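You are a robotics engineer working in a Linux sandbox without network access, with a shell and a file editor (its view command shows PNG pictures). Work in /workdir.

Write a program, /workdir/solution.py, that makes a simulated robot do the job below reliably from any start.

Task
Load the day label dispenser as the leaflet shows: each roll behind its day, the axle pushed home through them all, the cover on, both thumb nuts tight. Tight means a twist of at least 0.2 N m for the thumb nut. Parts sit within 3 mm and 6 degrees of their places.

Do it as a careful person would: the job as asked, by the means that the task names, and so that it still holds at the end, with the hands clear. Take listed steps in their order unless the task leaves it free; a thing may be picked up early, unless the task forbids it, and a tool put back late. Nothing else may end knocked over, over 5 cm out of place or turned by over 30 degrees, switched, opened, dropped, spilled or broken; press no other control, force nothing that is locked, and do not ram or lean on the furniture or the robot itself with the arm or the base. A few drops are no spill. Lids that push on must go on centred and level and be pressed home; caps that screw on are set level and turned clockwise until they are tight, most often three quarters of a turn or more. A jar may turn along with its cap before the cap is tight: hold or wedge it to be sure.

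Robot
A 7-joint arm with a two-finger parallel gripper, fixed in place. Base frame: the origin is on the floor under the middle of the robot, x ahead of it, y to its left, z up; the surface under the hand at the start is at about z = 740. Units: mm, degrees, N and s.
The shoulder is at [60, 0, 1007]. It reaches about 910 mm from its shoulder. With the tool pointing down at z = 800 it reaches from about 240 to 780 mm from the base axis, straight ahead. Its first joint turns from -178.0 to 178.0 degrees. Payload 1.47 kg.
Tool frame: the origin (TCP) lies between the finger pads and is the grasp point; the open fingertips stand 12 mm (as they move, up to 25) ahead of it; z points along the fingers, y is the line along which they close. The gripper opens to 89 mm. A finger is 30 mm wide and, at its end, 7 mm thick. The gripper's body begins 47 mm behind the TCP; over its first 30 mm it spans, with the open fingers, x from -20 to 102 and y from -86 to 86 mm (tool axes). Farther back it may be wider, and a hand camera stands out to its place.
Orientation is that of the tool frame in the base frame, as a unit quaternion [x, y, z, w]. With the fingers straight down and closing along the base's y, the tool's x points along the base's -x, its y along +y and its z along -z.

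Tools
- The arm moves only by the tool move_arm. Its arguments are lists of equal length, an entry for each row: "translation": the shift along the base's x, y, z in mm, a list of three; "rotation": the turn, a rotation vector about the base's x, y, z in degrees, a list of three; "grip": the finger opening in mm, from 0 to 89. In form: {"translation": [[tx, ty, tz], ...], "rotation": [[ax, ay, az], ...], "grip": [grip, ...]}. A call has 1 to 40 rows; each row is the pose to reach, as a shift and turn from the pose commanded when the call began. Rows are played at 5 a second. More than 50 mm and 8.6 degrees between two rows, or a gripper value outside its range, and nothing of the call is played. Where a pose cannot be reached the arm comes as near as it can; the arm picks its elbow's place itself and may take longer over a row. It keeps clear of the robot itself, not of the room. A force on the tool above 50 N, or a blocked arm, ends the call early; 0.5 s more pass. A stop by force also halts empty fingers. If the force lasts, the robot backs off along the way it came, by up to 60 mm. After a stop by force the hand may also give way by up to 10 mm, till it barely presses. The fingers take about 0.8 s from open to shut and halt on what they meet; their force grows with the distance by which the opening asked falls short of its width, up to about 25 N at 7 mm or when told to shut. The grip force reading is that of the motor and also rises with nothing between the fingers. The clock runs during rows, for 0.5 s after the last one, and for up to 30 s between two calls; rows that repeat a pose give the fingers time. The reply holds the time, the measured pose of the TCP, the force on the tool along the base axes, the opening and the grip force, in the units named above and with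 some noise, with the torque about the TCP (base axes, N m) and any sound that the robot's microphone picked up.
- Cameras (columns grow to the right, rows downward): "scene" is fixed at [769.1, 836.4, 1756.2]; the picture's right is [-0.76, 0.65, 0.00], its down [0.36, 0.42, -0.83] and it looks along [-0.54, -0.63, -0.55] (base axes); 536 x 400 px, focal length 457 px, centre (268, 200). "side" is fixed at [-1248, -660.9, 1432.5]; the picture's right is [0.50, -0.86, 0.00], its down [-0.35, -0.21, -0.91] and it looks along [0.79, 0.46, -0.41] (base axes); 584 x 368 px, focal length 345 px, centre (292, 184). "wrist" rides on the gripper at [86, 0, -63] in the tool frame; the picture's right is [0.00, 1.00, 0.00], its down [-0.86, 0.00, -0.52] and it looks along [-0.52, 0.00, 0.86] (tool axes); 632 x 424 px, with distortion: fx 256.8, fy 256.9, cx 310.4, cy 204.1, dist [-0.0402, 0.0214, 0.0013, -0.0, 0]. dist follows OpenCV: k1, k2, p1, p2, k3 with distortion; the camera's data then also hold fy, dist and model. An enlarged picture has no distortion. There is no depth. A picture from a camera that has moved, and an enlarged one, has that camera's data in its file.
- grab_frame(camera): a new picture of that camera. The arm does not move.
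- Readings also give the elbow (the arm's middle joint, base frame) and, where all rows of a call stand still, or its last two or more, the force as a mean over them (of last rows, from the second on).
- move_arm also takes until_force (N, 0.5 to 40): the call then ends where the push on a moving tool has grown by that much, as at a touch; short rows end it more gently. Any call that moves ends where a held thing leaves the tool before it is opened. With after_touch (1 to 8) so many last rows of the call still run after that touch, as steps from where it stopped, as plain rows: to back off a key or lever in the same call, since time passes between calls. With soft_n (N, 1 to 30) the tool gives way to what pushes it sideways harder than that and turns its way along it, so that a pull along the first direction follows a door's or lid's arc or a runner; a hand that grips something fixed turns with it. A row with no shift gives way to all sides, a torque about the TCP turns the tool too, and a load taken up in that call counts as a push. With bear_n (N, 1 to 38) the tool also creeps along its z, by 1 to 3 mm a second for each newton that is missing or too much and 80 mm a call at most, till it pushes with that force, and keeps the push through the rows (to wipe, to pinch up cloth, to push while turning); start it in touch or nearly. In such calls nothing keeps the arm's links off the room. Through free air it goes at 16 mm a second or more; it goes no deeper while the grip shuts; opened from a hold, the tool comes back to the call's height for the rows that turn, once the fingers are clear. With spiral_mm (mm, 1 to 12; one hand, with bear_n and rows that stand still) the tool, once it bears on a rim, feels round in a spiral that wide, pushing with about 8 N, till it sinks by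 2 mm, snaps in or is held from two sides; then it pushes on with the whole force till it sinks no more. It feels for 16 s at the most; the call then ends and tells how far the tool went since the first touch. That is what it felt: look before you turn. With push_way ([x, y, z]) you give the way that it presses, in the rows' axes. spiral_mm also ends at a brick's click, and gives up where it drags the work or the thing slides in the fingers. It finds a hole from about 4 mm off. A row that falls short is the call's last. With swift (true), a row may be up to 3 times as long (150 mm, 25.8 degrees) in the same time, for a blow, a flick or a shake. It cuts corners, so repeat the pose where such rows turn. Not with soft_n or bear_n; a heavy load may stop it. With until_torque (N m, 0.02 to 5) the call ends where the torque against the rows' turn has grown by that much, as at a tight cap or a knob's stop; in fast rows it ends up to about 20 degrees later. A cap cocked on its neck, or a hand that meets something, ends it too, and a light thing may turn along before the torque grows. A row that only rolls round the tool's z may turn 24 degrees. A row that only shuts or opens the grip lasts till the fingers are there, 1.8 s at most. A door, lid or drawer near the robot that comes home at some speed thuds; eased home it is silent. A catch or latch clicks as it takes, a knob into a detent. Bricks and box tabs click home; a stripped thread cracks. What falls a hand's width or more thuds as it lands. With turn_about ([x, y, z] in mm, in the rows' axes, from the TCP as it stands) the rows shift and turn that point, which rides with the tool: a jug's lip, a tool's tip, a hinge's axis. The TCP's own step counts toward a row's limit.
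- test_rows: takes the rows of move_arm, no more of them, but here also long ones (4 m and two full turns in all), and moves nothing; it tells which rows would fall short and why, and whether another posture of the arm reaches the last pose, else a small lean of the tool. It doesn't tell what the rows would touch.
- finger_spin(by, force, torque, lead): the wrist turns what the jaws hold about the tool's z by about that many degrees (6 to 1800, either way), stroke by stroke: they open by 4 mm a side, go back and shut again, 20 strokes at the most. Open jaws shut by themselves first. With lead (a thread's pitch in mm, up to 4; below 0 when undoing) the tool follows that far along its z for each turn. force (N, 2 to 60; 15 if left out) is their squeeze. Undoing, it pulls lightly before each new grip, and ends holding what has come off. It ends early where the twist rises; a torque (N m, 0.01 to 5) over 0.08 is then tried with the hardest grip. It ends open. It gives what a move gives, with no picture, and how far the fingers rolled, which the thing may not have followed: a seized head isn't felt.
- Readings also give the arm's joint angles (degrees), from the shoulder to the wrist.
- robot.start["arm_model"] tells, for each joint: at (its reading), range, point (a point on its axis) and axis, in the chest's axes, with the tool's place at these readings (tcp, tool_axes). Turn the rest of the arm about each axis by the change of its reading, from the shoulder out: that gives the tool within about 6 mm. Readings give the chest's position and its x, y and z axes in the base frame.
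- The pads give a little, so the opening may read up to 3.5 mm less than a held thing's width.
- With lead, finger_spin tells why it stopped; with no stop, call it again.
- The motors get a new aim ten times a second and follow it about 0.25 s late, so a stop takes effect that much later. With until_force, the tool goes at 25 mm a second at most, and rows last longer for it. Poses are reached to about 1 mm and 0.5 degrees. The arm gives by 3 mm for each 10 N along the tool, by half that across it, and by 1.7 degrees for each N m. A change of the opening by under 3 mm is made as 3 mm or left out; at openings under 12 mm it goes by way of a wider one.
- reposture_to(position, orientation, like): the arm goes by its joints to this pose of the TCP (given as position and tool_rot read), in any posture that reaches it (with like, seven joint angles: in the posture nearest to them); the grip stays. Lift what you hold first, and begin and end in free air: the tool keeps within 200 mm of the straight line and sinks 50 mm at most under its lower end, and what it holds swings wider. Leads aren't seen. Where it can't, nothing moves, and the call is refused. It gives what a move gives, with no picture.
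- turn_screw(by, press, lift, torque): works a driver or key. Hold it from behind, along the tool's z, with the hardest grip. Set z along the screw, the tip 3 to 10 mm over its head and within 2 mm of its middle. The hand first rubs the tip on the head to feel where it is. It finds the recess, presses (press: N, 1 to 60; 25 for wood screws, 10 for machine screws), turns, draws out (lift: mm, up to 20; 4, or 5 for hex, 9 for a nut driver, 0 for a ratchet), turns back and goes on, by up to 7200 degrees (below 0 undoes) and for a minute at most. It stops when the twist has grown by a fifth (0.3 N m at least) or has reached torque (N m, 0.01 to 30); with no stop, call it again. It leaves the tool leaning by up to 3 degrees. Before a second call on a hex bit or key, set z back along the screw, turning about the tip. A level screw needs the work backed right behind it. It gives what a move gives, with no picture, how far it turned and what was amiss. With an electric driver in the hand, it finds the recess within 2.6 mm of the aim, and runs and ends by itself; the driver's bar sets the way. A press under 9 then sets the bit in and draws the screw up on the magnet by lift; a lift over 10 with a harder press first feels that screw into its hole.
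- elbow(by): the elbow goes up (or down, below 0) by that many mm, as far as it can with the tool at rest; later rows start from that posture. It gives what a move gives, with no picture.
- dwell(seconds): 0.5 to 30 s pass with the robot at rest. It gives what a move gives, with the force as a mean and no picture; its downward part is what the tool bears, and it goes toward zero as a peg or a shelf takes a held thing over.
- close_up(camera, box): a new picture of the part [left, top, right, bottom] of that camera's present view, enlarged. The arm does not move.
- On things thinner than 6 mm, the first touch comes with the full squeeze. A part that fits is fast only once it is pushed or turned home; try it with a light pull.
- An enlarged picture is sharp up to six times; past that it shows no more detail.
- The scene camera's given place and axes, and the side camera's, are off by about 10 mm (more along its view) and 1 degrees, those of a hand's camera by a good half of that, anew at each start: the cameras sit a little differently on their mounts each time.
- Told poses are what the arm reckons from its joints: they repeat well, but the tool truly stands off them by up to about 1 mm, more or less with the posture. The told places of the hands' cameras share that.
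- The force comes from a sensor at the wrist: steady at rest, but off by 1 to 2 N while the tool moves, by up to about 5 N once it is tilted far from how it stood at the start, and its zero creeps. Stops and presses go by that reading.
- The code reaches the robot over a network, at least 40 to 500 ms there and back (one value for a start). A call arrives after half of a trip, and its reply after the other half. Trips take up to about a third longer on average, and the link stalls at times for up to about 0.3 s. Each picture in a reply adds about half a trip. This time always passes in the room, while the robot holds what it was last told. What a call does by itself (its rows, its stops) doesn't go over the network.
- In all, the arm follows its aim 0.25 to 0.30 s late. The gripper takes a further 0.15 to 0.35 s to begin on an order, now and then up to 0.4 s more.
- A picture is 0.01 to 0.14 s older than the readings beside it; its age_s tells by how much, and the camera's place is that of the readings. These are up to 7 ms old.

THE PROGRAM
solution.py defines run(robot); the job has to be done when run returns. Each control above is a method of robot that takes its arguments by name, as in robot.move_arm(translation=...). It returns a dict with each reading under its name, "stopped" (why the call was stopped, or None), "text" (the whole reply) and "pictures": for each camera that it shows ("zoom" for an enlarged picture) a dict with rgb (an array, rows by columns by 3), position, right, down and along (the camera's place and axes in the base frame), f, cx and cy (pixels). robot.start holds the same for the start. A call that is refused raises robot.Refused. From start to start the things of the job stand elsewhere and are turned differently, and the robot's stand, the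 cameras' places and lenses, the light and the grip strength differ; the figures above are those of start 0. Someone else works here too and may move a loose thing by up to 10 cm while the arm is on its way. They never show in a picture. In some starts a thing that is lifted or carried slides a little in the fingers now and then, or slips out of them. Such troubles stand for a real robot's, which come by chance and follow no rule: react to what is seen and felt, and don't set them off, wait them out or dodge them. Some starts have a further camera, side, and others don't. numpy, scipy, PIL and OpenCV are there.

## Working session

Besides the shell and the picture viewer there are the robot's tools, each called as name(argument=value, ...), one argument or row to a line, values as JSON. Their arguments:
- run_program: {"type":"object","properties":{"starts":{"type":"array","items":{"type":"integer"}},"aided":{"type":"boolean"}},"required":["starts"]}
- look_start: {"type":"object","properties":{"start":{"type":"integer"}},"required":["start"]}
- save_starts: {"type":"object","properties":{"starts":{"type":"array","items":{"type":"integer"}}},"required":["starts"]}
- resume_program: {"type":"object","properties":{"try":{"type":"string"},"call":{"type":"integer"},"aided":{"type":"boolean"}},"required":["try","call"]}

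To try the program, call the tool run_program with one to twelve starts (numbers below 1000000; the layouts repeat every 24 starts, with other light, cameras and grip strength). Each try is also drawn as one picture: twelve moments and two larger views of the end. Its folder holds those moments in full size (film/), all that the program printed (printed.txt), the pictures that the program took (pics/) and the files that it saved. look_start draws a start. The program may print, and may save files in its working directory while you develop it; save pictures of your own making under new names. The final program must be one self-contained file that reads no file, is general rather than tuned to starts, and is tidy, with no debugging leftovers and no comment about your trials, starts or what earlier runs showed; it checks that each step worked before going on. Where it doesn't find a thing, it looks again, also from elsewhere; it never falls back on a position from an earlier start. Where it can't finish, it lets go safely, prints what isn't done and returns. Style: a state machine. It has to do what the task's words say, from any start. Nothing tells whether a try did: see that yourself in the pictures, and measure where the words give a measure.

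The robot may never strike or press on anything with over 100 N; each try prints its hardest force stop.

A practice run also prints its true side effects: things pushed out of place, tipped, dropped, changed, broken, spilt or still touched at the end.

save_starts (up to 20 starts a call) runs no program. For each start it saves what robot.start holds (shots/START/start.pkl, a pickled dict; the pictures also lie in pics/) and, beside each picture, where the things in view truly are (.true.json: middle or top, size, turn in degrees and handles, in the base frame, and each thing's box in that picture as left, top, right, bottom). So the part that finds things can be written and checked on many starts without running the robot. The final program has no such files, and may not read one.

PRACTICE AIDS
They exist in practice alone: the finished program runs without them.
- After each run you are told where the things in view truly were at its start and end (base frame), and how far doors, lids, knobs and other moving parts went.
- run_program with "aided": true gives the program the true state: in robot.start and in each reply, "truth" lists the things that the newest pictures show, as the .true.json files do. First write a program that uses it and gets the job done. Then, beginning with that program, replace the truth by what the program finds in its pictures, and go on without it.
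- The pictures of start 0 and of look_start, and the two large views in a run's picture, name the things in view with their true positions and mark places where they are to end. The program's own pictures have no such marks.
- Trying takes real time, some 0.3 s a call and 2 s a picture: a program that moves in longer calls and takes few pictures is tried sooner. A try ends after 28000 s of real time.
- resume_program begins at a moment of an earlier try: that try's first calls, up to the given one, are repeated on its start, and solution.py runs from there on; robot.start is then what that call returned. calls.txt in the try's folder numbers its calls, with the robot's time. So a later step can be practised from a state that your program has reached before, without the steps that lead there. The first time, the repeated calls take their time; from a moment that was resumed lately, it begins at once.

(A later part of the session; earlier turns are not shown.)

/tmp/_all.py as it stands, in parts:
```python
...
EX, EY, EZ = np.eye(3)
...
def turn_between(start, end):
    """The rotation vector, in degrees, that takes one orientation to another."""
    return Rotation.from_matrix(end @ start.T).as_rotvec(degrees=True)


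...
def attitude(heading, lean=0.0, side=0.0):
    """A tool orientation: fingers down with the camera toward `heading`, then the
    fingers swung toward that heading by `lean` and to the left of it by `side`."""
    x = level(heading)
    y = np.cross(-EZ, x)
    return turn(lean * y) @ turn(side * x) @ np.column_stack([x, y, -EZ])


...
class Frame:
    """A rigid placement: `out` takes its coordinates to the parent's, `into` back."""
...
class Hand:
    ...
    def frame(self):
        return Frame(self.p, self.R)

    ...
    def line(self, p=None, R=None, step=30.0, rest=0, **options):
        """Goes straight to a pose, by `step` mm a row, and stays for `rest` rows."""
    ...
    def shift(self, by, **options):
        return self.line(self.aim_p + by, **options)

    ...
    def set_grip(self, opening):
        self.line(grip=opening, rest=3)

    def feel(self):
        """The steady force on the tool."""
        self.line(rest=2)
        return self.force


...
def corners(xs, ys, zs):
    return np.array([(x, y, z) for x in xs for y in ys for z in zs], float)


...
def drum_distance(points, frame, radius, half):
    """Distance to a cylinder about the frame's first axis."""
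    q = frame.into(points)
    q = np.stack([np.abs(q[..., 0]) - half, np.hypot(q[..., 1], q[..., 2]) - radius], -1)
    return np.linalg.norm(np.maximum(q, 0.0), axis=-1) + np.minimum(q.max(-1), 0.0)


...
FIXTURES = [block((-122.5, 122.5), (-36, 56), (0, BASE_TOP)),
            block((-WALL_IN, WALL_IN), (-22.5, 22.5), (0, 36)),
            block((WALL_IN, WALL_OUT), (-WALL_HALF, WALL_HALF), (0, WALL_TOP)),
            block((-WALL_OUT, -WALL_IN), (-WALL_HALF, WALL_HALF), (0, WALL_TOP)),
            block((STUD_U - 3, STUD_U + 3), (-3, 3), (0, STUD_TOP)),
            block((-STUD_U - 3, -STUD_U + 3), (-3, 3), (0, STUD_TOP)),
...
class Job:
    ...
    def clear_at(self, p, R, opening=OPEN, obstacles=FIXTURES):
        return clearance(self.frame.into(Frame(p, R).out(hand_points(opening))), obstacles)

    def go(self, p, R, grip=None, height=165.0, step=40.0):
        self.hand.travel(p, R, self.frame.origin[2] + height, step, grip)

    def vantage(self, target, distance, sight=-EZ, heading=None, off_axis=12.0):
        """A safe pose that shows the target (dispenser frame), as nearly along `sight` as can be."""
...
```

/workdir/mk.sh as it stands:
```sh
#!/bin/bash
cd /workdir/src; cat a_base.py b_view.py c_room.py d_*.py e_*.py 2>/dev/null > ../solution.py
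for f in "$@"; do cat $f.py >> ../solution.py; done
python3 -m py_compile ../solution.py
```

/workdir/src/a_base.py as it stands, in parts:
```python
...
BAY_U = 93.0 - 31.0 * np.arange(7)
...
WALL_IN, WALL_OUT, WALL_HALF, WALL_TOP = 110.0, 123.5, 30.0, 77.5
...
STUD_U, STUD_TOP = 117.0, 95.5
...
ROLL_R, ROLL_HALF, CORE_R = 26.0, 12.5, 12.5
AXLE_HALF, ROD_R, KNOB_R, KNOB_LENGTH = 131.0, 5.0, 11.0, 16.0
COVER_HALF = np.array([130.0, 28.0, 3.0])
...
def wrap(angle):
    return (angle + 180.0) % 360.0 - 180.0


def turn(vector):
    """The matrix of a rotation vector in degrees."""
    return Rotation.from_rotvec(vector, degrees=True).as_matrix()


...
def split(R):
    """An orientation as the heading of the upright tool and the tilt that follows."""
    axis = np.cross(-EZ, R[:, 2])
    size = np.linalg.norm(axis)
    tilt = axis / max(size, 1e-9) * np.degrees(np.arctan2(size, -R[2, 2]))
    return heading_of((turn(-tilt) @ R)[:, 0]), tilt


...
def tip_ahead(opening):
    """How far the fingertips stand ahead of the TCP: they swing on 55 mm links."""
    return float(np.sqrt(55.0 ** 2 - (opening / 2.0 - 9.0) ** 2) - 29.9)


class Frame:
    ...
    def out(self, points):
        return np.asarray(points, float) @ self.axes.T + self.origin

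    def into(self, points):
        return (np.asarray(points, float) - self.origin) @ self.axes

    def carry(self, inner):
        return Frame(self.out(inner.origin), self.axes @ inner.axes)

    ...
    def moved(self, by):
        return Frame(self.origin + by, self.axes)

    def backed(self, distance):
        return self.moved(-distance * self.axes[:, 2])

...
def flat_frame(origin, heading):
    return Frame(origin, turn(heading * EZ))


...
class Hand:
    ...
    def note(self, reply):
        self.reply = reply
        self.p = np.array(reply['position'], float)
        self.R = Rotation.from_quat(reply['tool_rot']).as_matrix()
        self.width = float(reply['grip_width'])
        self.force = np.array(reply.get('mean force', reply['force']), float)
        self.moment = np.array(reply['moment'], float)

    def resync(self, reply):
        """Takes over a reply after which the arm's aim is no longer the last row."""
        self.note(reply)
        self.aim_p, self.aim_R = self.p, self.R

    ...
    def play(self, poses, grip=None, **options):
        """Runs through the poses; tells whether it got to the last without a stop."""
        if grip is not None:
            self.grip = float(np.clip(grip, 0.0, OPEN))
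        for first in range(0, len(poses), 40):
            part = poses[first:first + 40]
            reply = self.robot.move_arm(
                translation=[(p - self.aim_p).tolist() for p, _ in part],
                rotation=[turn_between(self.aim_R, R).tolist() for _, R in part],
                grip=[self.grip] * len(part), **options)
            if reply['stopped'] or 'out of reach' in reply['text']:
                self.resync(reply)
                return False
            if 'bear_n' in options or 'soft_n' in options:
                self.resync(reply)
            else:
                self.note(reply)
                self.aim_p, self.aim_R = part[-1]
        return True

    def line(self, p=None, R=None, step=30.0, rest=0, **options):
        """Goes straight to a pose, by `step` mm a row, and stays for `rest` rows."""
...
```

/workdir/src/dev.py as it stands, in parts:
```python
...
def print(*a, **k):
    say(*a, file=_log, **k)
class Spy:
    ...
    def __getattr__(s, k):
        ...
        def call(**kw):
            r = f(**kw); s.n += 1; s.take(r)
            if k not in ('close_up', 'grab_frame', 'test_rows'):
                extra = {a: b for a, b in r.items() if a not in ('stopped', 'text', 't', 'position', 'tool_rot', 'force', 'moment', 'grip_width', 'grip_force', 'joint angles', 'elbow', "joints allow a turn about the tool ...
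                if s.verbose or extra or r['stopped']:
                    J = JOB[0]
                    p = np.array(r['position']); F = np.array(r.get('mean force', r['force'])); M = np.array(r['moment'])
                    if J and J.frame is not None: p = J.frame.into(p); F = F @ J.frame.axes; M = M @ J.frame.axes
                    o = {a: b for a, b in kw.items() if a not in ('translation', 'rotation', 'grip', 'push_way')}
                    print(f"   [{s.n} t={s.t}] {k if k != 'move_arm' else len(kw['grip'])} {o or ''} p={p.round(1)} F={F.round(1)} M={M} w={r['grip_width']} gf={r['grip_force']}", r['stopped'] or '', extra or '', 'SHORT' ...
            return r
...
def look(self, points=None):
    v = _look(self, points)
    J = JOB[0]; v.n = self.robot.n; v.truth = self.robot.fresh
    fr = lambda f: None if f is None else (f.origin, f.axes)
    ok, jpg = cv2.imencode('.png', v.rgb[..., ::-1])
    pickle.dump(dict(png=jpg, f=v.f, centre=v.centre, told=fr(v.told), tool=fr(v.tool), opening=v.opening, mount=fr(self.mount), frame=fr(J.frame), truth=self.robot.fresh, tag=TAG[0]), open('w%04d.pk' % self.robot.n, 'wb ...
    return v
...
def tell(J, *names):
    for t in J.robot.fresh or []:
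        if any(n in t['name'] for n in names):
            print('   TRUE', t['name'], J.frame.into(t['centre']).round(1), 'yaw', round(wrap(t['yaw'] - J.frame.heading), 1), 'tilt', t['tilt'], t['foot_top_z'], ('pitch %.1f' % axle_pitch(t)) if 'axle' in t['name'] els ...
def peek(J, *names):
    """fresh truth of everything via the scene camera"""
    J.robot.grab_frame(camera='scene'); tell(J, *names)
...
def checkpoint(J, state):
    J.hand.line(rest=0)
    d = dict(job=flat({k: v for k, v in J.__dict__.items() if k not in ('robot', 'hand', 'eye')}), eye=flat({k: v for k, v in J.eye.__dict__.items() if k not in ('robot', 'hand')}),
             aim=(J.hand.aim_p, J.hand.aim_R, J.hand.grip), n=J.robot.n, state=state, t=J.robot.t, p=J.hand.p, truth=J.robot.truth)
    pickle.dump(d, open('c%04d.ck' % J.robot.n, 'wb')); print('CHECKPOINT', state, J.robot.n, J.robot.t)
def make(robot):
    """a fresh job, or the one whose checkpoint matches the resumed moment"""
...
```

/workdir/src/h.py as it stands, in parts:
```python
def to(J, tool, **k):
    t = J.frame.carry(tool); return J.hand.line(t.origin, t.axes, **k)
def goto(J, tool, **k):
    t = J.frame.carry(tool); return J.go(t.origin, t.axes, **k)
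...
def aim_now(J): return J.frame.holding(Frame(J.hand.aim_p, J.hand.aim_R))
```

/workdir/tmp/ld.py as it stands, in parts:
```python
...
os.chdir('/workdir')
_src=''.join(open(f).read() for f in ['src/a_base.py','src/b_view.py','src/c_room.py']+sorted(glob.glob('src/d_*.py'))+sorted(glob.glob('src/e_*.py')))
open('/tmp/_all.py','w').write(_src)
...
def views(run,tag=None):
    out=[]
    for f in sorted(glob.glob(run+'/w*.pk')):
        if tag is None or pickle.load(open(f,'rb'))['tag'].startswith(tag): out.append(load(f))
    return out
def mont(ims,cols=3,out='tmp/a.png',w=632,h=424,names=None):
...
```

View /workdir/tmp/a.png

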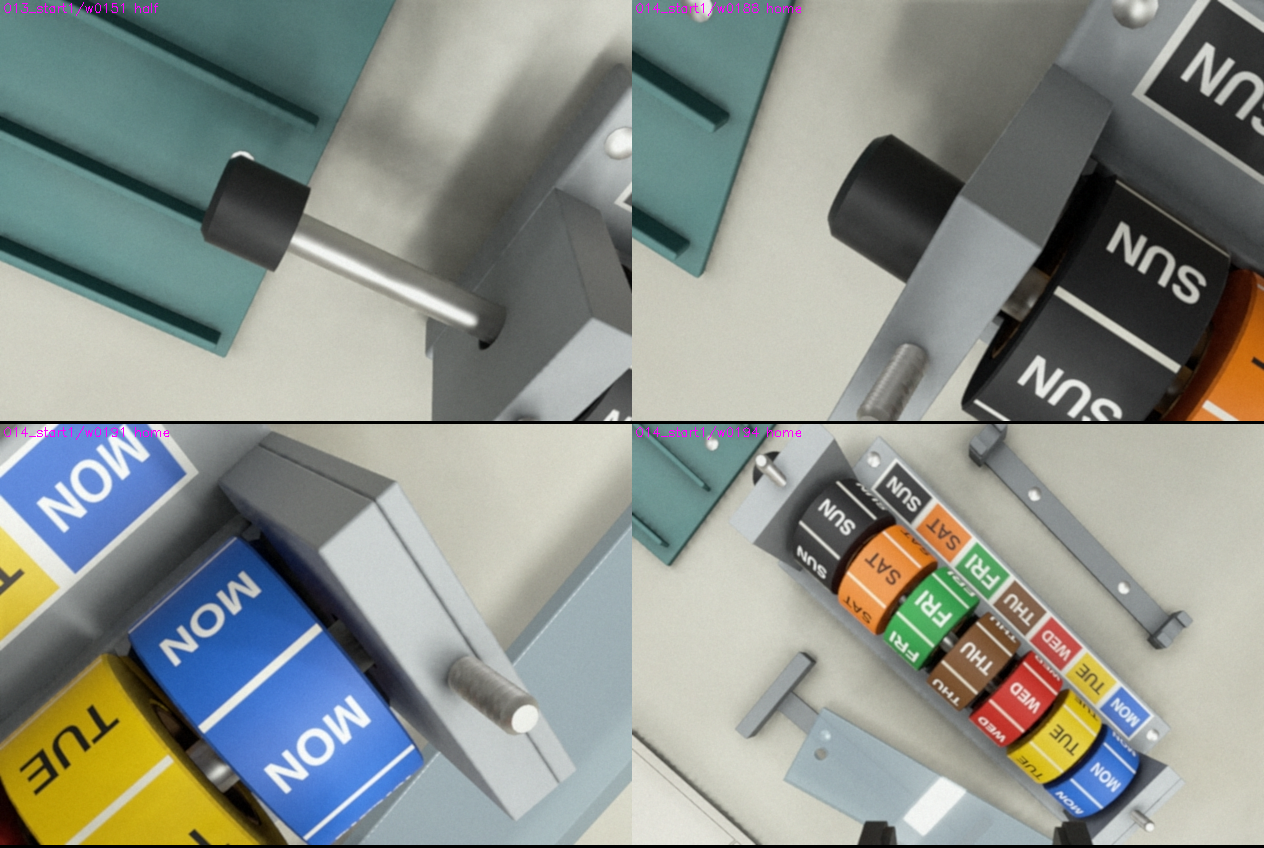

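```bash
cd /workdir && grep -n "184 t" runs/014_start1/log.txt | cut -c1-900; sed -n 174,190p runs/014_start1/calls.txt; ls runs/014_start1 runs/014_start1/film; cat > src/x4.py <<'E'
def run(robot):
    J, state = make(robot); robot = J.robot; H = J.hand
    U = J.frame.axes[:, 0]
    def show(): print('      ', H.reply['joint angles'], turn_between(attitude(0), J.frame.axes.T @ H.R))
    H.shift(U * 20, step=1, until_force=12); H.feel(); show()
    H.line(rest=10, bear_n=20, push_way=U.tolist()); print(H.reply['text'][-700:]); H.feel(); show()
    H.shift(-U * 1, rest=2); show()
    H.set_grip(40); print(H.reply['text'][-500:]); show()
    for k in range(12):
        H.shift(EZ * 5, step=5, rest=1); show()
E
./mk.sh dev h x4
```

```text
21:   [184 t=351.2] 6  p=[-139.4    6.7   76.5] F=[ 0.3 -0.  -0.3] M=[ 0.02  0.05 -0.01] w=39.7 gf=0.1 stopped in row 5: the force on the tool passed its limit at 50 N (the readings are from after the stop); the commanded pose is now the measured one {'stops so far': '1, the hardest at 50 N', 'stopped in row 5': 'the force on the tool passed its limit at 50 N (the readings are from after the stop); the commanded pose is now the measured one'} 
174 334.6 s move_arm
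175 339.3 s move_arm
176 340.6 s move_arm
177 340.8 s grab_frame
178 343.7 s move_arm
179 345.0 s move_arm
180 345.2 s grab_frame
181 346.5 s move_arm
182 349.5 s move_arm
183 349.6 s grab_frame
184 351.2 s move_arm
185 359.9 s move_arm
186 362.4 s move_arm
187 363.5 s move_arm
188 363.7 s close_up
189 372.5 s move_arm
190 376.8 s move_arm
runs/014_start1:
c0195.ck
calls.txt
film
film.png
log.txt
pics
printed.txt
solution.py
w0188.pk
w0191.pk
w0194.pk

runs/014_start1/film:
00_232s.png
01_246s.png
02_262s.png
03_281s.png
04_296s.png
05_312s.png
06_329s.png
07_341s.png
08_345s.png
09_350s.png
10_373s.png
11_391s.png
```

resume_program(
  try="013_start1",
  call=174,
)

```text
start 1: the program ran to its end; ended at 363 s after 18 calls; force stops 0; side effects: none; picture: runs/015_start1/film.png
truly, at the start (base frame, mm): blue label roll middle [570.0, -343.0, 770.0], turned 0.0 degrees; yellow label roll middle [656.0, -259.0, 770.0], turned 0.0 degrees; red label roll middle [570.0, -399.0, 770.0], turned 0.0 degrees; brown label roll middle [570.0, -231.0, 770.0], turned 0.0 degrees; green label roll middle [656.0, -371.0, 770.0], turned 0.0 degrees; orange label roll middle [570.0, -287.0, 770.0], turned 0.0 degrees; black label roll middle [656.0, -315.0, 770.0], turned 0.0 degrees; axle rod middle [421.0, -94.0, 748.0], turned 22.0 degrees; clear cover middle [691.0, 57.0, 755.0], turned -79.0 degrees; thumb nut middle [473.0, -265.0, 748.0], turned -72.0 degrees; thumb nut middle [380.0, -232.0, 748.0], turned -95.0 degrees
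truly, at the end (base frame, mm): blue label roll middle [604.0, 68.0, 786.0], turned 0.0 degrees; yellow label roll middle [604.0, 38.0, 786.0], turned 0.0 degrees; red label roll middle [603.0, 7.0, 786.0], turned 0.0 degrees; brown label roll middle [604.0, -24.0, 786.0], turned 0.0 degrees; green label roll middle [603.0, -56.0, 786.0], turned 0.0 degrees; orange label roll middle [604.0, -86.0, 786.0], turned 0.0 degrees; black label roll middle [603.0, -117.0, 786.0], turned 0.0 degrees; axle rod middle [605.0, -38.0, 785.0], turned -90.0 degrees; clear cover middle [691.0, 57.0, 755.0], turned -79.0 degrees; thumb nut middle [473.0, -265.0, 748.0], turned -72.0 degrees; thumb nut middle [380.0, -232.0, 748.0], turned -95.0 degrees; day label leaflet middle [895.0, -69.0, 873.0], turned -94.0 degrees
resume from /workdir/runs/013_start1/c0174.ck 0.29999999999998295
```

```bash
cd /workdir && d=$(ls -d runs/*/ | tail -1); echo $d; cut -c1-330 $d/log.txt | grep -v "label roll"
```

```text
runs/015_start1/
   [175 t=339.3] 20 {'until_force': 12} p=[-141.7    0.1   59.3] F=[-10.7  -2.5   1.4] M=[0.01 0.21 0.04] w=21.6 gf=27.7   
   [176 t=340.6] 3  p=[-141.7    0.2   59.3] F=[-10.8  -2.4   1.3] M=[-0.02  0.18  0.03] w=21.6 gf=27.6   
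       [-46.8, 36.3, 34.7, 103.0, -27.5, 48.9, -88.6] [-0.16  0.65 -0.42]
   [177 t=343.5] 11 {'bear_n': 20} p=[-141.5    0.4   59.4] F=[-18.6  -4.3   0.4] M=[-0.04  0.16  0.11] w=21.6 gf=27.2   
t: 343.5
position: [605.4, -165.4, 799.5]
tool_rot: [0.711, 0.703, -0.004, 0.009]
force: [4.6, -20.1, 0.2]
mean force: [4.36, -18.58, 0.35]
moment: [-0.16, -0.04, 0.11]
grip_width: 21.6
grip_force: 27.2
joint angles: [-46.6, 36.0, 34.5, 103.3, -27.6, 48.5, -88.0]
elbow: [224.0, -130.0, 1218.9]
joints allow a turn about the tool's z of: [310.0, -100.0]
chest position: [0.1, -0.5, 1007.1]
chest axes: [[1.0, 0.0, -0.0001], [0.0, 1.0, 0.0005], [0.0001, -0.0005, 1.0]]
   [178 t=344.8] 3  p=[-141.5    0.5   59.3] F=[-20.   -4.5   0.2] M=[-0.01  0.17  0.11] w=21.6 gf=28.0   
       [-46.6, 36.0, 34.5, 103.3, -27.6, 48.5, -88.0] [-0.32  0.97 -0.75]
   [179 t=346.1] 3  p=[-141.5    0.5   59.3] F=[-18.7  -2.5   0.8] M=[0.   0.19 0.11] w=21.6 gf=28.3   
       [-46.6, 36.0, 34.5, 103.2, -27.6, 48.7, -88.0] [-0.24  1.05 -0.75]
   [180 t=349.1] 4  p=[-141.5    0.5   59.4] F=[-0.7 -0.5  0.3] M=[ 0.05 -0.07  0.  ] w=39.7 gf=0.1   
t: 349.1
position: [605.3, -165.4, 799.5]
tool_rot: [0.711, 0.703, -0.005, 0.007]
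force: [0.3, -0.5, 0.1]
mean force: [0.47, -0.73, 0.34]
moment: [0.07, 0.05, 0.0]
grip_width: 39.7
grip_force: 0.1
joint angles: [-46.6, 36.1, 34.5, 103.1, -27.6, 48.8, -88.1]
elbow: [224.1, -129.9, 1218.0]
joints allow a turn about the tool's z of: [310.0, -100.0]
chest position: [0.0, -0.1, 1007.1]
chest axes: [[1.0, 0.0, 0.0], [0.0, 1.0, 0.0], [0.0, 0.0, 1.0]]
       [-46.6, 36.1, 34.5, 103.1, -27.6, 48.8, -88.1] [-0.16  0.97 -0.75]
   [181 t=350.1] 2  p=[-139.5    1.2   59.5] F=[-15.   -5.2  -7. ] M=[-0.01 -0.09  0.26] w=38.3 gf=0.1   
       [-47.0, 35.9, 34.8, 103.4, -26.8, 48.7, -88.8] [-0.32  0.32 -0.58]
   [182 t=351.2] 2  p=[-139.7    2.7   61.4] F=[-15.6  -4.3 -11.7] M=[-0.16 -0.07  0.3 ] w=38.3 gf=0.1   
       [-47.2, 35.5, 35.0, 103.7, -26.6, 48.8, -89.0] [-0.16  0.32 -0.5 ]
   [183 t=352.3] 2  p=[-139.5    4.1   65.8] F=[-15.9  -1.6 -12.1] M=[-0.23 -0.05  0.34] w=39.2 gf=0.0   
       [-47.3, 34.9, 35.2, 103.8, -26.3, 49.4, -89.3] [ 0.08  0.41 -0.26]
   [184 t=353.4] 2  p=[-139.6    4.8   70.5] F=[-15.3   0.3 -11.9] M=[-0.27  0.07  0.36] w=39.2 gf=0.0   
       [-47.5, 34.3, 35.4, 103.9, -26.0, 49.8, -89.5] [ 0.    0.49 -0.26]
   [185 t=354.5] 2  p=[-139.5    4.7   75. ] F=[-15.8   0.2 -12.2] M=[-0.24  0.11  0.38] w=39.2 gf=0.1   
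       [-47.7, 33.9, 35.7, 103.8, -25.6, 50.3, -89.7] [ 0.    0.49 -0.26]
   [186 t=355.6] 2  p=[-139.3    4.8   80. ] F=[-15.7  -0.1 -12.3] M=[-0.23  0.22  0.38] w=39.2 gf=0.2   
       [-47.7, 33.3, 35.8, 103.7, -25.5, 50.9, -89.7] [ 0.    0.81 -0.26]
   [187 t=356.7] 2  p=[-139.3    4.6   85.4] F=[-15.3   0.6 -11.4] M=[-0.2   0.27  0.37] w=39.7 gf=0.1   
       [-47.8, 32.8, 36.1, 103.5, -25.1, 51.5, -90.0] [ 0.    0.81 -0.26]
   [188 t=357.9] 2  p=[-139.4    4.6   89.9] F=[-15.4   0.  -12.1] M=[-0.2   0.33  0.37] w=39.2 gf=0.1   
       [-47.9, 32.3, 36.2, 103.4, -24.8, 52.0, -90.1] [ 0.    0.97 -0.26]
   [189 t=359.0] 2  p=[-139.1    4.7   95.3] F=[-12.1   1.2  -6.9] M=[-0.17 -0.44  0.15] w=39.2 gf=0.1   
       [-47.8, 31.8, 36.4, 103.3, -24.6, 52.6, -90.1] [ 0.    1.13 -0.26]
   [190 t=360.1] 2  p=[-139.     4.4  100.8] F=[-14.9   0.8 -11.8] M=[-0.2   0.48  0.36] w=39.7 gf=0.1   
       [-47.9, 31.3, 36.6, 103.0, -24.2, 53.2, -90.4] [ 0.    1.13 -0.26]
   [191 t=361.3] 2  p=[-126.3   -0.   113. ] F=[-0.2 -0.5  0. ] M=[ 0.08 -0.02  0.  ] w=39.7 gf=0.1   
       [-47.8, 30.7, 37.9, 102.1, -22.7, 54.9, -90.6] [ 0.    0.16 -0.1 ]
   [192 t=362.4] 2  p=[-126.4    0.2  118.4] F=[-0.3  0.  -0.4] M=[-0.   -0.04  0.  ] w=39.7 gf=0.0   
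       [-47.9, 30.2, 38.1, 101.8, -22.3, 55.5, -90.8] [ 0.    0.16 -0.1 ]
```

```bash
cd /workdir && cat > src/x4.py <<'E'
def run(robot):
    J, state = make(robot); robot = J.robot; H = J.hand
    U = J.frame.axes[:, 0]
    H.shift(U * 10, step=2, rest=2)
    for k in range(7):
        H.shift(U * 1.5, rest=3); print('      aim', aim_now(J).origin)
    H.shift(-U * 12, step=2, rest=3); print('      aim', aim_now(J).origin)
    H.shift(U * 25, step=1, until_force=10); print(H.reply['stopped']); H.feel()
    H.set_grip(40)
    H.shift(-U * 3, rest=2); print('      aim', aim_now(J).origin)
    H.shift(EZ * 70, step=10, rest=2); print('      aim', aim_now(J).origin)
    goto(J, Frame([-50, 150, 50], attitude(0)), grip=0)
    to(J, Frame([-50, 150, 28], attitude(0)), step=4, rest=2)
    for k in range(7):
        H.shift(-EZ * 1.5, rest=3); print('      aim', aim_now(J).origin)
    H.shift(EZ * 12, rest=2)
    H.shift(-EZ * 12, step=1, until_force=3); H.feel(); H.shift(EZ * 5, rest=2); print('      aim', aim_now(J).origin)
    H.shift(EZ * 70)
    checkpoint(J, 'cover')
E
./mk.sh dev h x4
```

```text
(no output)
```

resume_program(
  try="013_start1",
  call=174,
  aided=true,
)

```text
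start 1: the program ran to its end; ended at 385 s after 30 calls; force stops 0; side effects: none; picture: runs/016_start1/film.png
truly, at the start (base frame, mm): blue label roll middle [570.0, -343.0, 770.0], turned 0.0 degrees; yellow label roll middle [656.0, -259.0, 770.0], turned 0.0 degrees; red label roll middle [570.0, -399.0, 770.0], turned 0.0 degrees; brown label roll middle [570.0, -231.0, 770.0], turned 0.0 degrees; green label roll middle [656.0, -371.0, 770.0], turned 0.0 degrees; orange label roll middle [570.0, -287.0, 770.0], turned 0.0 degrees; black label roll middle [656.0, -315.0, 770.0], turned 0.0 degrees; axle rod middle [421.0, -94.0, 748.0], turned 22.0 degrees; clear cover middle [691.0, 57.0, 755.0], turned -79.0 degrees; thumb nut middle [473.0, -265.0, 748.0], turned -72.0 degrees; thumb nut middle [380.0, -232.0, 748.0], turned -95.0 degrees
truly, at the end (base frame, mm): blue label roll middle [604.0, 68.0, 786.0], turned 0.0 degrees; yellow label roll middle [604.0, 38.0, 786.0], turned 0.0 degrees; red label roll middle [603.0, 7.0, 786.0], turned 0.0 degrees; brown label roll middle [604.0, -24.0, 786.0], turned 0.0 degrees; green label roll middle [603.0, -56.0, 786.0], turned 0.0 degrees; orange label roll middle [604.0, -86.0, 786.0], turned 0.0 degrees; black label roll middle [603.0, -117.0, 786.0], turned 0.0 degrees; axle rod middle [605.0, -38.0, 785.0], turned -90.0 degrees; clear cover middle [691.0, 57.0, 755.0], turned -79.0 degrees; thumb nut middle [473.0, -265.0, 748.0], turned -72.0 degrees; thumb nut middle [380.0, -232.0, 748.0], turned -95.0 degrees; day label leaflet middle [895.0, -69.0, 873.0], turned -94.0 degrees; bearing ring middle [550.0, 340.0, 745.0], turned -90.0 degrees
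resume from /workdir/runs/013_start1/c0174.ck 0.29999999999998295
```

```bash
cd /workdir && d=$(ls -d runs/*/ | tail -1); echo $d; cut -c1-330 $d/log.txt | grep -v "label roll" | sed 's/ M=.*gf=[0-9.]*//'
```

```text
runs/016_start1/
   [175 t=336.7] 7  p=[-144.7    0.1   59.1] F=[-1.7 -0.2  2.6]   
   [176 t=338.2] 4  p=[-142.9    0.    59. ] F=[-2.  -0.1  2.6]   
      aim [-142.5    0.    58. ]
   [177 t=339.7] 4  p=[-141.8    0.1   59.1] F=[-2.4  0.   2.7]   
      aim [-141.    0.   58.]
   [178 t=341.2] 4  p=[-141.7    0.2   59.1] F=[-3.6 -0.3  2.4]   
      aim [-139.5    0.    58. ]
   [179 t=342.7] 4  p=[-141.7    0.2   59.1] F=[-5.6 -0.8  2.1]   
      aim [-138.    0.   58.]
   [180 t=344.2] 4  p=[-141.6    0.3   59.2] F=[-7.  -1.3  1.8]   
      aim [-136.5    0.    58. ]
   [181 t=345.7] 4  p=[-141.6    0.3   59.2] F=[-9.1 -1.9  1.5]   
      aim [-135.    0.   58.]
   [182 t=347.2] 4  p=[-141.6    0.4   59.2] F=[-10.5  -2.3   1.2]   
      aim [-133.5    0.    58. ]
   [183 t=349.7] 9  p=[-144.    -0.1   59. ] F=[ 1.2 -0.   2.7]   
      aim [-145.5    0.    58. ]
   [184 t=353.0] 25 {'until_force': 10} p=[-141.7    0.    59.1] F=[-1.  -0.8  2.5] stopped in row 13: the force on the tool changed by as much as was asked; the commanded pose now lies on the row's line, as far along as the tool got {'stopped in row 13': "the force on the tool changed by as muc
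stopped in row 13: the force on the tool changed by as much as was asked; the commanded pose now lies on the row's line, as far along as the tool got
   [185 t=354.3] 3  p=[-141.7    0.    59.1] F=[-0.9 -0.4  3. ]   
   [186 t=356.4] 4  p=[-141.9   -0.3   58.1] F=[-0.5 -0.3  0.8]   
   [187 t=357.7] 3  p=[-143.9    0.2   57.9] F=[-0.3 -0.2 -0.1]   
      aim [-144.7     0.     59.13]
   [188 t=360.2] 9  p=[-144.3    0.2  127.8] F=[-0.1 -0.3  0. ]   
      aim [-144.7     0.    129.13]
   [189 t=362.9] 10  p=[-50.  150.1  49. ] F=[-0.3 -0.4  0.3]   
   [190 t=364.0] 2  p=[-49.7 150.1  49.8] F=[-0.4 -0.5 -0.1]   
   [191 t=366.3] 8  p=[-49.9 149.8  27.6] F=[-0.3 -0.2  0. ]   
   [192 t=367.8] 4  p=[-49.8 150.1  26.7] F=[-0.2 -0.2 -0.1]   
      aim [-50.  150.   26.5]
   [193 t=369.2] 4  p=[-50.2 149.9  24.8] F=[-0.2 -0.2  0.2]   
      aim [-50. 150.  25.]
   [194 t=370.9] 4  p=[-50.2 149.9  24.4] F=[0.1 0.9 3.1]   
      aim [-50.  150.   23.5]
   [195 t=372.5] 4  p=[-50.2 149.9  24.4] F=[0.3 2.3 6.4]   
      aim [-50. 150.  22.]
   [196 t=374.0] 4  p=[-50.2 149.8  24.4] F=[ 0.7  4.8 12.4]   
      aim [-50.  150.   20.5]
   [197 t=375.5] 4  p=[-50.2 149.8  24.3] F=[ 0.9  6.1 15.4]   
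      aim [-50. 150.  19.]
   [198 t=377.0] 4  p=[-50.3 149.8  24.3] F=[ 1.2  8.4 21.2]   
      aim [-50.  150.   17.5]
   [199 t=378.3] 3  p=[-49.8 149.9  29.2] F=[-0.  -0.2  0.1]   
   [200 t=380.4] 12 {'until_force': 3} p=[-50.3 150.   24.4] F=[-0.2 -0.5  0.5] stopped in row 7: the force on the tool changed by as much as was asked; the commanded pose now lies on the row's line, as far along as the tool got {'stopped in row 7': "the force on the tool changed by as much as
   [201 t=381.7] 3  p=[-50.3 150.1  24.4] F=[-0.2 -0.4  0.4]   
   [202 t=383.0] 3  p=[-50.2 150.   29.1] F=[-0.1 -0.4  0. ]   
      aim [-50.35 150.05  29.43]
   [203 t=384.3] 3  p=[-49.5 150.2 100. ] F=[-0.5 -0.3  0.3]   
   [204 t=385.2] 1  p=[-49.5 150.   99.8] F=[-0.4 -0.4  0.1]   
CHECKPOINT cover 204 385.2
```

```bash
cd /workdir && python3 - <<'E'
s=open('src/a_base.py').read()
old=s[s.index("            if reply['stopped'] or 'out of reach' in reply['text']:"):s.index("        return True\n\n    def line")]
new='''            if reply['stopped'] or 'out of reach' in reply['text']:
                start_p, start_R = self.aim_p, self.aim_R
                way, spin = part[-1][0] - start_p, turn_between(start_R, part[-1][1])
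                self.resync(reply)
                if "row's line" in (reply['stopped'] or '') and way @ way > 0.01:
                    share = (self.p - start_p) @ way / (way @ way)
                    self.aim_p, self.aim_R = start_p + share * way, turn(share * spin) @ start_R
                return False
            self.note(reply)
            self.aim_p, self.aim_R = part[-1]
'''
s=s.replace(old,new)
s=s.replace("KNOB_LENGTH = 131.0, 5.0, 11.0, 16.0","KNOB_LENGTH = 131.0, 5.0, 11.0, 20.0")
open('src/a_base.py','w').write(s)
s=open('src/dev.py').read()
s=s.replace("r['stopped'] or '', extra or ''","(r['stopped'] or '').replace('the force on the tool changed by as much as was asked', 'TOUCH').split('; the commanded')[0], {a: b for a, b in extra.items() if not a.startswith('stop')} or ''")
open('src/dev.py','w').write(s)
E
cat > src/x5.py <<'E'
def run(robot):
    J, state = make(robot); robot = J.robot; H = J.hand
    U = J.frame.axes[:, 0]
    if state == 'cover':
        peek(J, 'cover')
        t = robot.truth['clear cover']; c = J.frame.into(t['centre']); h = wrap(t['yaw'] - J.frame.heading)
        if abs(h) > 90: h = wrap(h + 180)
        cover = flat_frame(c, h)
        obs = FIXTURES + [(lambda P, u=u: drum_distance(P, flat_frame([u, 0, 46], 0), 26, 12.5)) for u in BAY_U]
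        for e in (-60, -45, -30, -15, 0, 15, 30, 45, 60):
            g = J.frame.carry(cover.carry(Frame([e, 0, tip_ahead(56) - 7], attitude(0))))
            print(e, J.clear_at(g.origin, g.axes, 64, obs), J.clear_at(g.origin, g.axes, 56, obs))
        grip = Frame([-30, 0, tip_ahead(56) - 7], attitude(0))
        g = cover.carry(grip)
        goto(J, g.backed(90), grip=64)
        TAG[0] = 'hover cover'; J.eye.look()
        to(J, g.backed(12), step=8, rest=1, until_force=4); to(J, g, step=3, rest=2, until_force=4)
        H.set_grip(0)
        H.shift(J.frame.axes @ [0, -10, 20], step=5, rest=1, until_force=5)
        H.shift(EZ * 100, step=10, rest=2)
        TAG[0] = 'held cover'; J.eye.look(); tell(J, 'cover')
        seat = flat_frame([0, 0, WALL_TOP + 3], 0)
        goto(J, seat.moved(EZ * 22).carry(grip), height=140)
        J.eye.look(); tell(J, 'cover')
        checkpoint(J, 'cover_down')
        to(J, seat.moved(EZ * -3).carry(grip), step=1, until_force=2.5); H.feel(); peek(J, 'cover')
        J.eye.look()
        H.set_grip(68); H.shift(EZ * 60, step=10)
        TAG[0] = 'placed cover'
        for u in (-117, 117):
            J.go(*J.vantage(np.array([u, 0, 90.]), 150, sight=(0, 0, -1), heading=0)); J.eye.look(J.frame.out(corners((u - 20, u + 20), (-30, 30), (85,)))); tell(J, 'cover')
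        checkpoint(J, 'nut')
    peek(J, 'nut')
    t = robot.truth['thumb nut0']; c = J.frame.into(t['centre'])
    grip = Frame([0, 0, 25 - 5], attitude(0))
    goto(J, grip.moved(c).backed(60), grip=40)
    TAG[0] = 'hover nut'; J.eye.look(J.frame.out(c + corners((-25, 25), (-25, 25), (0,))))
    to(J, grip.moved(c).backed(15), step=10); to(J, grip.moved(c), step=3, rest=2, until_force=4)
    H.set_grip(0); H.shift(EZ * 60, step=10)
    top = np.array([STUD_U, 0, STUD_TOP + 8])
    goto(J, grip.moved(top + 10 * EZ), height=160)
    TAG[0] = 'held nut'; J.eye.look(H.frame.out(corners((-20, 20), (-25, 25), (0, 45)))); tell(J, 'nut')
    to(J, grip.moved(top - 14 * EZ), step=1, until_force=3); H.feel()
    J.eye.look(H.frame.out(corners((-20, 20), (-25, 25), (0, 45)))); tell(J, 'nut')
    checkpoint(J, 'spin')
E
./mk.sh dev h x5
```

```text
(no output)
```

resume_program(
  try="016_start1",
  call=204,
  aided=true,
)

```text
start 1: the program ran to its end; ended at 447 s after 38 calls; force stops 0; side effects: dl nut0 is still touched; picture: runs/017_start1/film.png
truly, at the start (base frame, mm): blue label roll middle [570.0, -343.0, 770.0], turned 0.0 degrees; yellow label roll middle [656.0, -259.0, 770.0], turned 0.0 degrees; red label roll middle [570.0, -399.0, 770.0], turned 0.0 degrees; brown label roll middle [570.0, -231.0, 770.0], turned 0.0 degrees; green label roll middle [656.0, -371.0, 770.0], turned 0.0 degrees; orange label roll middle [570.0, -287.0, 770.0], turned 0.0 degrees; black label roll middle [656.0, -315.0, 770.0], turned 0.0 degrees; axle rod middle [421.0, -94.0, 748.0], turned 22.0 degrees; clear cover middle [691.0, 57.0, 755.0], turned -79.0 degrees; thumb nut middle [473.0, -265.0, 748.0], turned -72.0 degrees; thumb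 nut middle [380.0, -232.0, 748.0], turned -95.0 degrees
truly, at the end (base frame, mm): blue label roll middle [604.0, 68.0, 786.0], turned 0.0 degrees; yellow label roll middle [604.0, 38.0, 786.0], turned 0.0 degrees; red label roll middle [603.0, 7.0, 786.0], turned 0.0 degrees; brown label roll middle [604.0, -24.0, 786.0], turned 0.0 degrees; green label roll middle [603.0, -56.0, 786.0], turned 0.0 degrees; orange label roll middle [604.0, -86.0, 786.0], turned 0.0 degrees; black label roll middle [603.0, -117.0, 786.0], turned 0.0 degrees; clear cover middle [605.0, -24.0, 821.0], turned -90.0 degrees; thumb nut middle [605.0, 92.0, 838.0], turned -73.0 degrees; thumb nut middle [380.0, -232.0, 748.0], turned -95.0 degrees; spacer sleeve middle [650.0, 340.0, 752.0], turned -90.0 degrees; bearing ring middle [550.0, 340.0, 745.0], turned -90.0 degrees; spindle nut middle [750.0, 340.0, 749.0], turned -90.0 degrees; day label leaflet middle [895.0, -69.0, 873.0], turned -94.0 degrees
resume from /workdir/runs/016_start1/c0204.ck 0.2999999999999545
```

```bash
cd /workdir && d=$(ls -d runs/*/ | tail -1); echo $d; cut -c1-200 $d/log.txt | grep -v "label roll"; cat > /tmp/q.py <<'E'
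exec(open('tmp/ld.py').read())
V=views(sorted(glob.glob('runs/*'))[-1])
mont(V,3,w=474,h=318)
E
python3 /tmp/q.py
```

```text
runs/017_start1/
   TRUE clear cover [ 80.8 -85.6  14.9] yaw -169.1 tilt 0 [752.0, 758.0]  
-60 6.979384039022445 8.431574795041684
-45 9.334208496681706 8.431574795041684
-30 1.6018433066148248 2.358413413493267
-15 -2.4144575898897074 -4.0684252049583165
0 -2.4144575898897074 -4.0684252049583165
15 1.7864067376095285 1.04683356889754
30 -0.8544736027025692 -0.8544736027025692
45 -6.345729754869794 -6.534872281589415
60 -4.738610002220682 -3.98203989534224
   [206 t=388.6] 12  p=[ 51.4 -91.1 119.4] F=[-0.2 -0.1 -0.1] M=[ 0.01 -0.02  0.  ] w=63.7 gf=0.1   
   [208 t=392.8] 11 {'until_force': 4} p=[ 52.4 -91.3  41.4] F=[-0.4 -0.5  0.3] M=[ 0.08 -0.06 -0.01] w=63.7 gf=0.0   
   [209 t=394.7] 6 {'until_force': 4} p=[ 51.5 -91.2  29.1] F=[-0.2 -0.2 -0.2] M=[ 0.04 -0.03  0.  ] w=63.7 gf=0.0   
   [210 t=396.8] 4  p=[ 51.4 -91.3  29.5] F=[-0.2 -0.2 -0. ] M=[ 0.04 -0.02  0.  ] w=55.9 gf=27.7   
   [211 t=398.7] 6 {'until_force': 5} p=[  51.9 -100.6   50. ] F=[-0.4 -0.3 -1.2] M=[ 0.05 -0.02  0.  ] w=55.9 gf=27.7   
   [212 t=401.8] 12  p=[  51.9 -101.1  149.4] F=[-0.2 -0.3 -0.9] M=[ 0.04  0.03 -0.02] w=55.9 gf=27.5   
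   TRUE clear cover [ 80.7 -94.6 134.9] yaw -169.1 tilt 0 [871.0, 878.0]  
   [214 t=403.9] 6  p=[-29.3   0.8 116.6] F=[-0.2 -0.2 -0.6] M=[ 0.03 -0.    0.  ] w=55.9 gf=27.8   
   [215 t=405.0] 2  p=[-30.6  -0.5 117.3] F=[-0.7 -0.4 -1. ] M=[ 0.07 -0.02  0.  ] w=55.9 gf=27.1   
   TRUE clear cover [ -0.1  -0.4 102.9] yaw 179.9 tilt 0 [839.0, 846.0]  
   [217 t=406.2] 1  p=[-30.4  -0.4 117.4] F=[-0.2 -0.4 -1. ] M=[ 0.07  0.03 -0.01] w=55.9 gf=27.2   
CHECKPOINT cover_down 217 406.2
   [218 t=411.8] 25 {'until_force': 2.5} p=[-30.   -0.5  95.9] F=[-0.1 -0.1  0.1] M=[ 0.06 -0.1   0.01] w=55.9 gf=27.5 stopped in row 24: TOUCH  
   [219 t=413.1] 3  p=[-30.   -0.5  95.9] F=[-0.1 -0.3 -0.1] M=[ 0.11  0.04 -0.01] w=55.9 gf=27.6   
   TRUE clear cover [-0.1  0.6 80.9] yaw 179.9 tilt 0 [818.0, 824.0]  
   [222 t=415.4] 4  p=[-30.   -0.5  95.9] F=[-0.3 -0.5 -0.1] M=[ 0.08 -0.06 -0.01] w=68.0 gf=0.1   
   [223 t=417.2] 6  p=[-30.1  -0.3 156.2] F=[-0.1 -0.5  0.1] M=[ 0.08 -0.01 -0.01] w=68.0 gf=0.1   
   [224 t=419.4] 7  p=[-178.8   -1.1  151.4] F=[-0.2 -0.4  0.5] M=[ 0.06 -0.    0.02] w=68.0 gf=0.0   
   TRUE clear cover [-0.1  0.6 80.9] yaw 179.9 tilt 0 [818.0, 824.0]  
   [226 t=422.4] 10  p=[ 56.3   5.1 151.5] F=[-0.2 -0.4  0.4] M=[ 0.06 -0.    0.02] w=68.0 gf=0.0   
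   [227 t=423.5] 2  p=[ 55.1   6.1 151.4] F=[-0.4 -0.3  0.1] M=[ 0.06 -0.04  0.01] w=68.0 gf=0.1   
   TRUE clear cover [-0.1  0.6 80.9] yaw 179.9 tilt 0 [818.0, 824.0]  
   [229 t=424.6] 1  p=[ 55.1   6.1 151.3] F=[-0.4 -0.5  0. ] M=[ 0.07 -0.05  0.02] w=68.0 gf=0.1   
CHECKPOINT nut 229 424.6
   TRUE thumb nut [-240.9  133.     7.9] yaw -162.1 tilt 0 [740.0, 756.0]  
   TRUE thumb nut [-207.7  225.9    7.9] yaw 174.9 tilt 0 [740.0, 756.0]  
   TRUE spindle nut [ 363.7 -145.1    8.9] yaw 179.9 tilt 0 [740.0, 758.0]  
   [231 t=428.1] 13  p=[-241.2  133.    87.7] F=[-0.3 -0.2  0. ] M=[ 0.02 -0.03 -0.01] w=40.0 gf=0.0   
   [233 t=430.2] 5  p=[-241.3  133.    42.2] F=[-0.6 -0.1  0.2] M=[ 0.02 -0.1   0.  ] w=40.0 gf=0.1   
   [234 t=432.3] 7 {'until_force': 4} p=[-241.3  132.5   27.1] F=[-0.1 -0.3 -0. ] M=[ 0.04 -0.   -0.01] w=40.0 gf=0.1   
   [235 t=434.4] 4  p=[-241.3  132.5   27.2] F=[-0.  -0.2  0.1] M=[ 0.02  0.01 -0.01] w=26.5 gf=27.8   
   [236 t=436.3] 6  p=[-241.4  133.6   87.9] F=[ 0.2 -0.3 -0.6] M=[0.04 0.04 0.  ] w=26.5 gf=27.3   
   [237 t=440.0] 15  p=[116.6  -0.3 132.8] F=[-0.1 -0.5 -0.6] M=[ 0.06 -0.01 -0.01] w=26.5 gf=27.8   
   TRUE thumb nut [116.9   0.4 113.9] yaw -163.1 tilt 1 [845.0, 862.0]  
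   TRUE thumb nut [-207.7  225.9    7.9] yaw 174.9 tilt 0 [740.0, 756.0]  
   TRUE spindle nut [ 363.7 -145.1    8.9] yaw 179.9 tilt 0 [740.0, 758.0]  
   [239 t=444.4] 24 {'until_force': 3} p=[115.6   0.1 117.4] F=[-0.9 -0.2  0.4] M=[-0.   -0.01  0.02] w=26.5 gf=27.6 stopped in row 18: TOUCH  
   [240 t=445.7] 3  p=[115.6   0.1 117.4] F=[-0.8 -0.3  0.2] M=[-0.02 -0.04  0.02] w=26.5 gf=27.6   
   TRUE thumb nut [115.9   0.4  97.9] yaw -163.1 tilt 0 [830.0, 846.0]  
   TRUE thumb nut [-207.7  225.9    7.9] yaw 174.9 tilt 0 [740.0, 756.0]  
   TRUE spindle nut [ 363.7 -145.1    8.9] yaw 179.9 tilt 0 [740.0, 758.0]  
   [242 t=446.8] 1  p=[115.6   0.1 117.4] F=[-0.7 -0.2  0.2] M=[ 0.02 -0.06  0.02] w=26.5 gf=28.2   
CHECKPOINT spin 242 446.8
```

View /workdir/tmp/a.png

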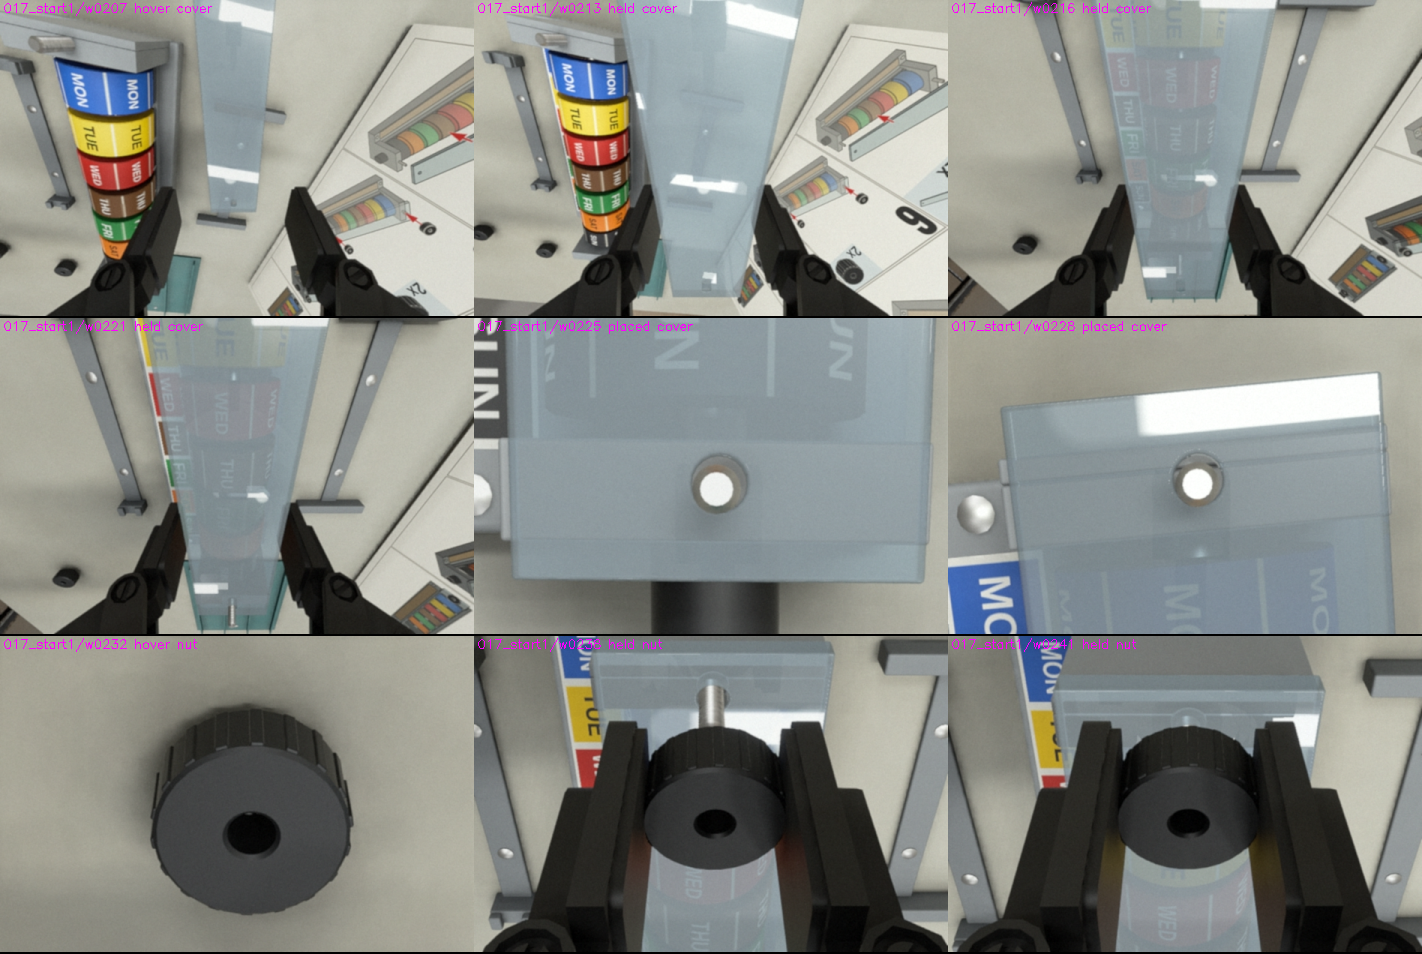

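```bash
cd /workdir && cat > src/x6.py <<'E'
def run(robot):
    J, state = make(robot); robot = J.robot; H = J.hand
    for k in range(4):
        r = robot.finger_spin(by=720, force=15, torque=0.35, lead=1.0); H.resync(r)
        print(r['text'][r['text'].index('chest axes'):][60:]); peek(J, 'thumb')
E
./mk.sh dev h x6
```

```text
(no output)
```

resume_program(
  try="017_start1",
  call=242,
  aided=true,
)

```text
start 1: the program ran to its end; ended at 607 s after 8 calls; force stops 0; side effects: none; picture: runs/018_start1/film.png
truly, at the start (base frame, mm): blue label roll middle [570.0, -343.0, 770.0], turned 0.0 degrees; yellow label roll middle [656.0, -259.0, 770.0], turned 0.0 degrees; red label roll middle [570.0, -399.0, 770.0], turned 0.0 degrees; brown label roll middle [570.0, -231.0, 770.0], turned 0.0 degrees; green label roll middle [656.0, -371.0, 770.0], turned 0.0 degrees; orange label roll middle [570.0, -287.0, 770.0], turned 0.0 degrees; black label roll middle [656.0, -315.0, 770.0], turned 0.0 degrees; axle rod middle [421.0, -94.0, 748.0], turned 22.0 degrees; clear cover middle [691.0, 57.0, 755.0], turned -79.0 degrees; thumb nut middle [473.0, -265.0, 748.0], turned -72.0 degrees; thumb nut middle [380.0, -232.0, 748.0], turned -95.0 degrees
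truly, at the end (base frame, mm): blue label roll middle [604.0, 68.0, 786.0], turned 0.0 degrees; yellow label roll middle [604.0, 38.0, 786.0], turned 0.0 degrees; red label roll middle [603.0, 7.0, 786.0], turned 0.0 degrees; brown label roll middle [604.0, -24.0, 786.0], turned 0.0 degrees; green label roll middle [603.0, -56.0, 786.0], turned 0.0 degrees; orange label roll middle [604.0, -86.0, 786.0], turned 0.0 degrees; black label roll middle [603.0, -117.0, 786.0], turned 0.0 degrees; clear cover middle [605.0, -24.0, 821.0], turned -90.0 degrees; thumb nut middle [605.0, 92.0, 832.0], turned -100.0 degrees; thumb nut middle [380.0, -232.0, 748.0], turned -95.0 degrees; spacer sleeve middle [650.0, 340.0, 752.0], turned -90.0 degrees; bearing ring middle [550.0, 340.0, 745.0], turned -90.0 degrees; spindle nut middle [750.0, 340.0, 749.0], turned -90.0 degrees; day label leaflet middle [895.0, -69.0, 873.0], turned -94.0 degrees
resume from /workdir/runs/017_start1/c0242.ck 0.20000000000000284
```

```bash
cd /workdir && d=$(ls -d runs/*/ | tail -1); echo $d; cut -c1-500 $d/log.txt | grep -v "225.9"
```

```text
runs/018_start1/
   [243 t=488.9] finger_spin {'by': 720, 'force': 15, 'torque': 0.35, 'lead': 1.0} p=[117.1   0.3 115.8] F=[-0.  -0.5 -0.3] M=[0.09 0.01 0.  ] w=39.2 gf=0.1  {'fingers rolled': 720.0, 'strokes': 5} 
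0]]
fingers rolled: 720.0
strokes: 5
   TRUE thumb nut [115.9   0.4  95.9] yaw -165.1 tilt 0 [828.0, 844.0]  
   [245 t=540.1] finger_spin {'by': 720, 'force': 15, 'torque': 0.35, 'lead': 1.0} p=[117.4   0.4 113.8] F=[-0.1 -0.4  0.2] M=[ 0.03 -0.05 -0.01] w=39.2 gf=0.0  {'fingers rolled': 720.0, 'strokes': 5} 
0]]
fingers rolled: 720.0
strokes: 5
   TRUE thumb nut [115.9   0.4  93.9] yaw -165.1 tilt 0 [826.0, 842.0]  
   [247 t=593.3] finger_spin {'by': 720, 'force': 15, 'torque': 0.35, 'lead': 1.0} p=[117.2   0.7 111.1] F=[-0.2 -0.3 -0.1] M=[ 0.04 -0.02 -0.02] w=39.2 gf=0.0  {'fingers rolled': 720.0, 'strokes': 6} 
0]]
fingers rolled: 720.0
strokes: 6
   TRUE thumb nut [115.9   0.4  91.9] yaw -166.1 tilt 0 [824.0, 840.0]  
   [249 t=606.9] finger_spin {'by': 720, 'force': 15, 'torque': 0.35, 'lead': 1.0} p=[116.8   0.5 111.1] F=[-0.1 -0.2  0. ] M=[ 0.01 -0.   -0.01] w=39.2 gf=0.1 the twist at the wrist rose to the torque asked for {'fingers rolled': 9.0, 'strokes': 2} 
0]]
fingers rolled: 9.0
strokes: 2
stopped: the twist at the wrist rose to the torque asked for
   TRUE thumb nut [115.9   0.4  91.9] yaw 169.9 tilt 0 [824.0, 840.0]  
```

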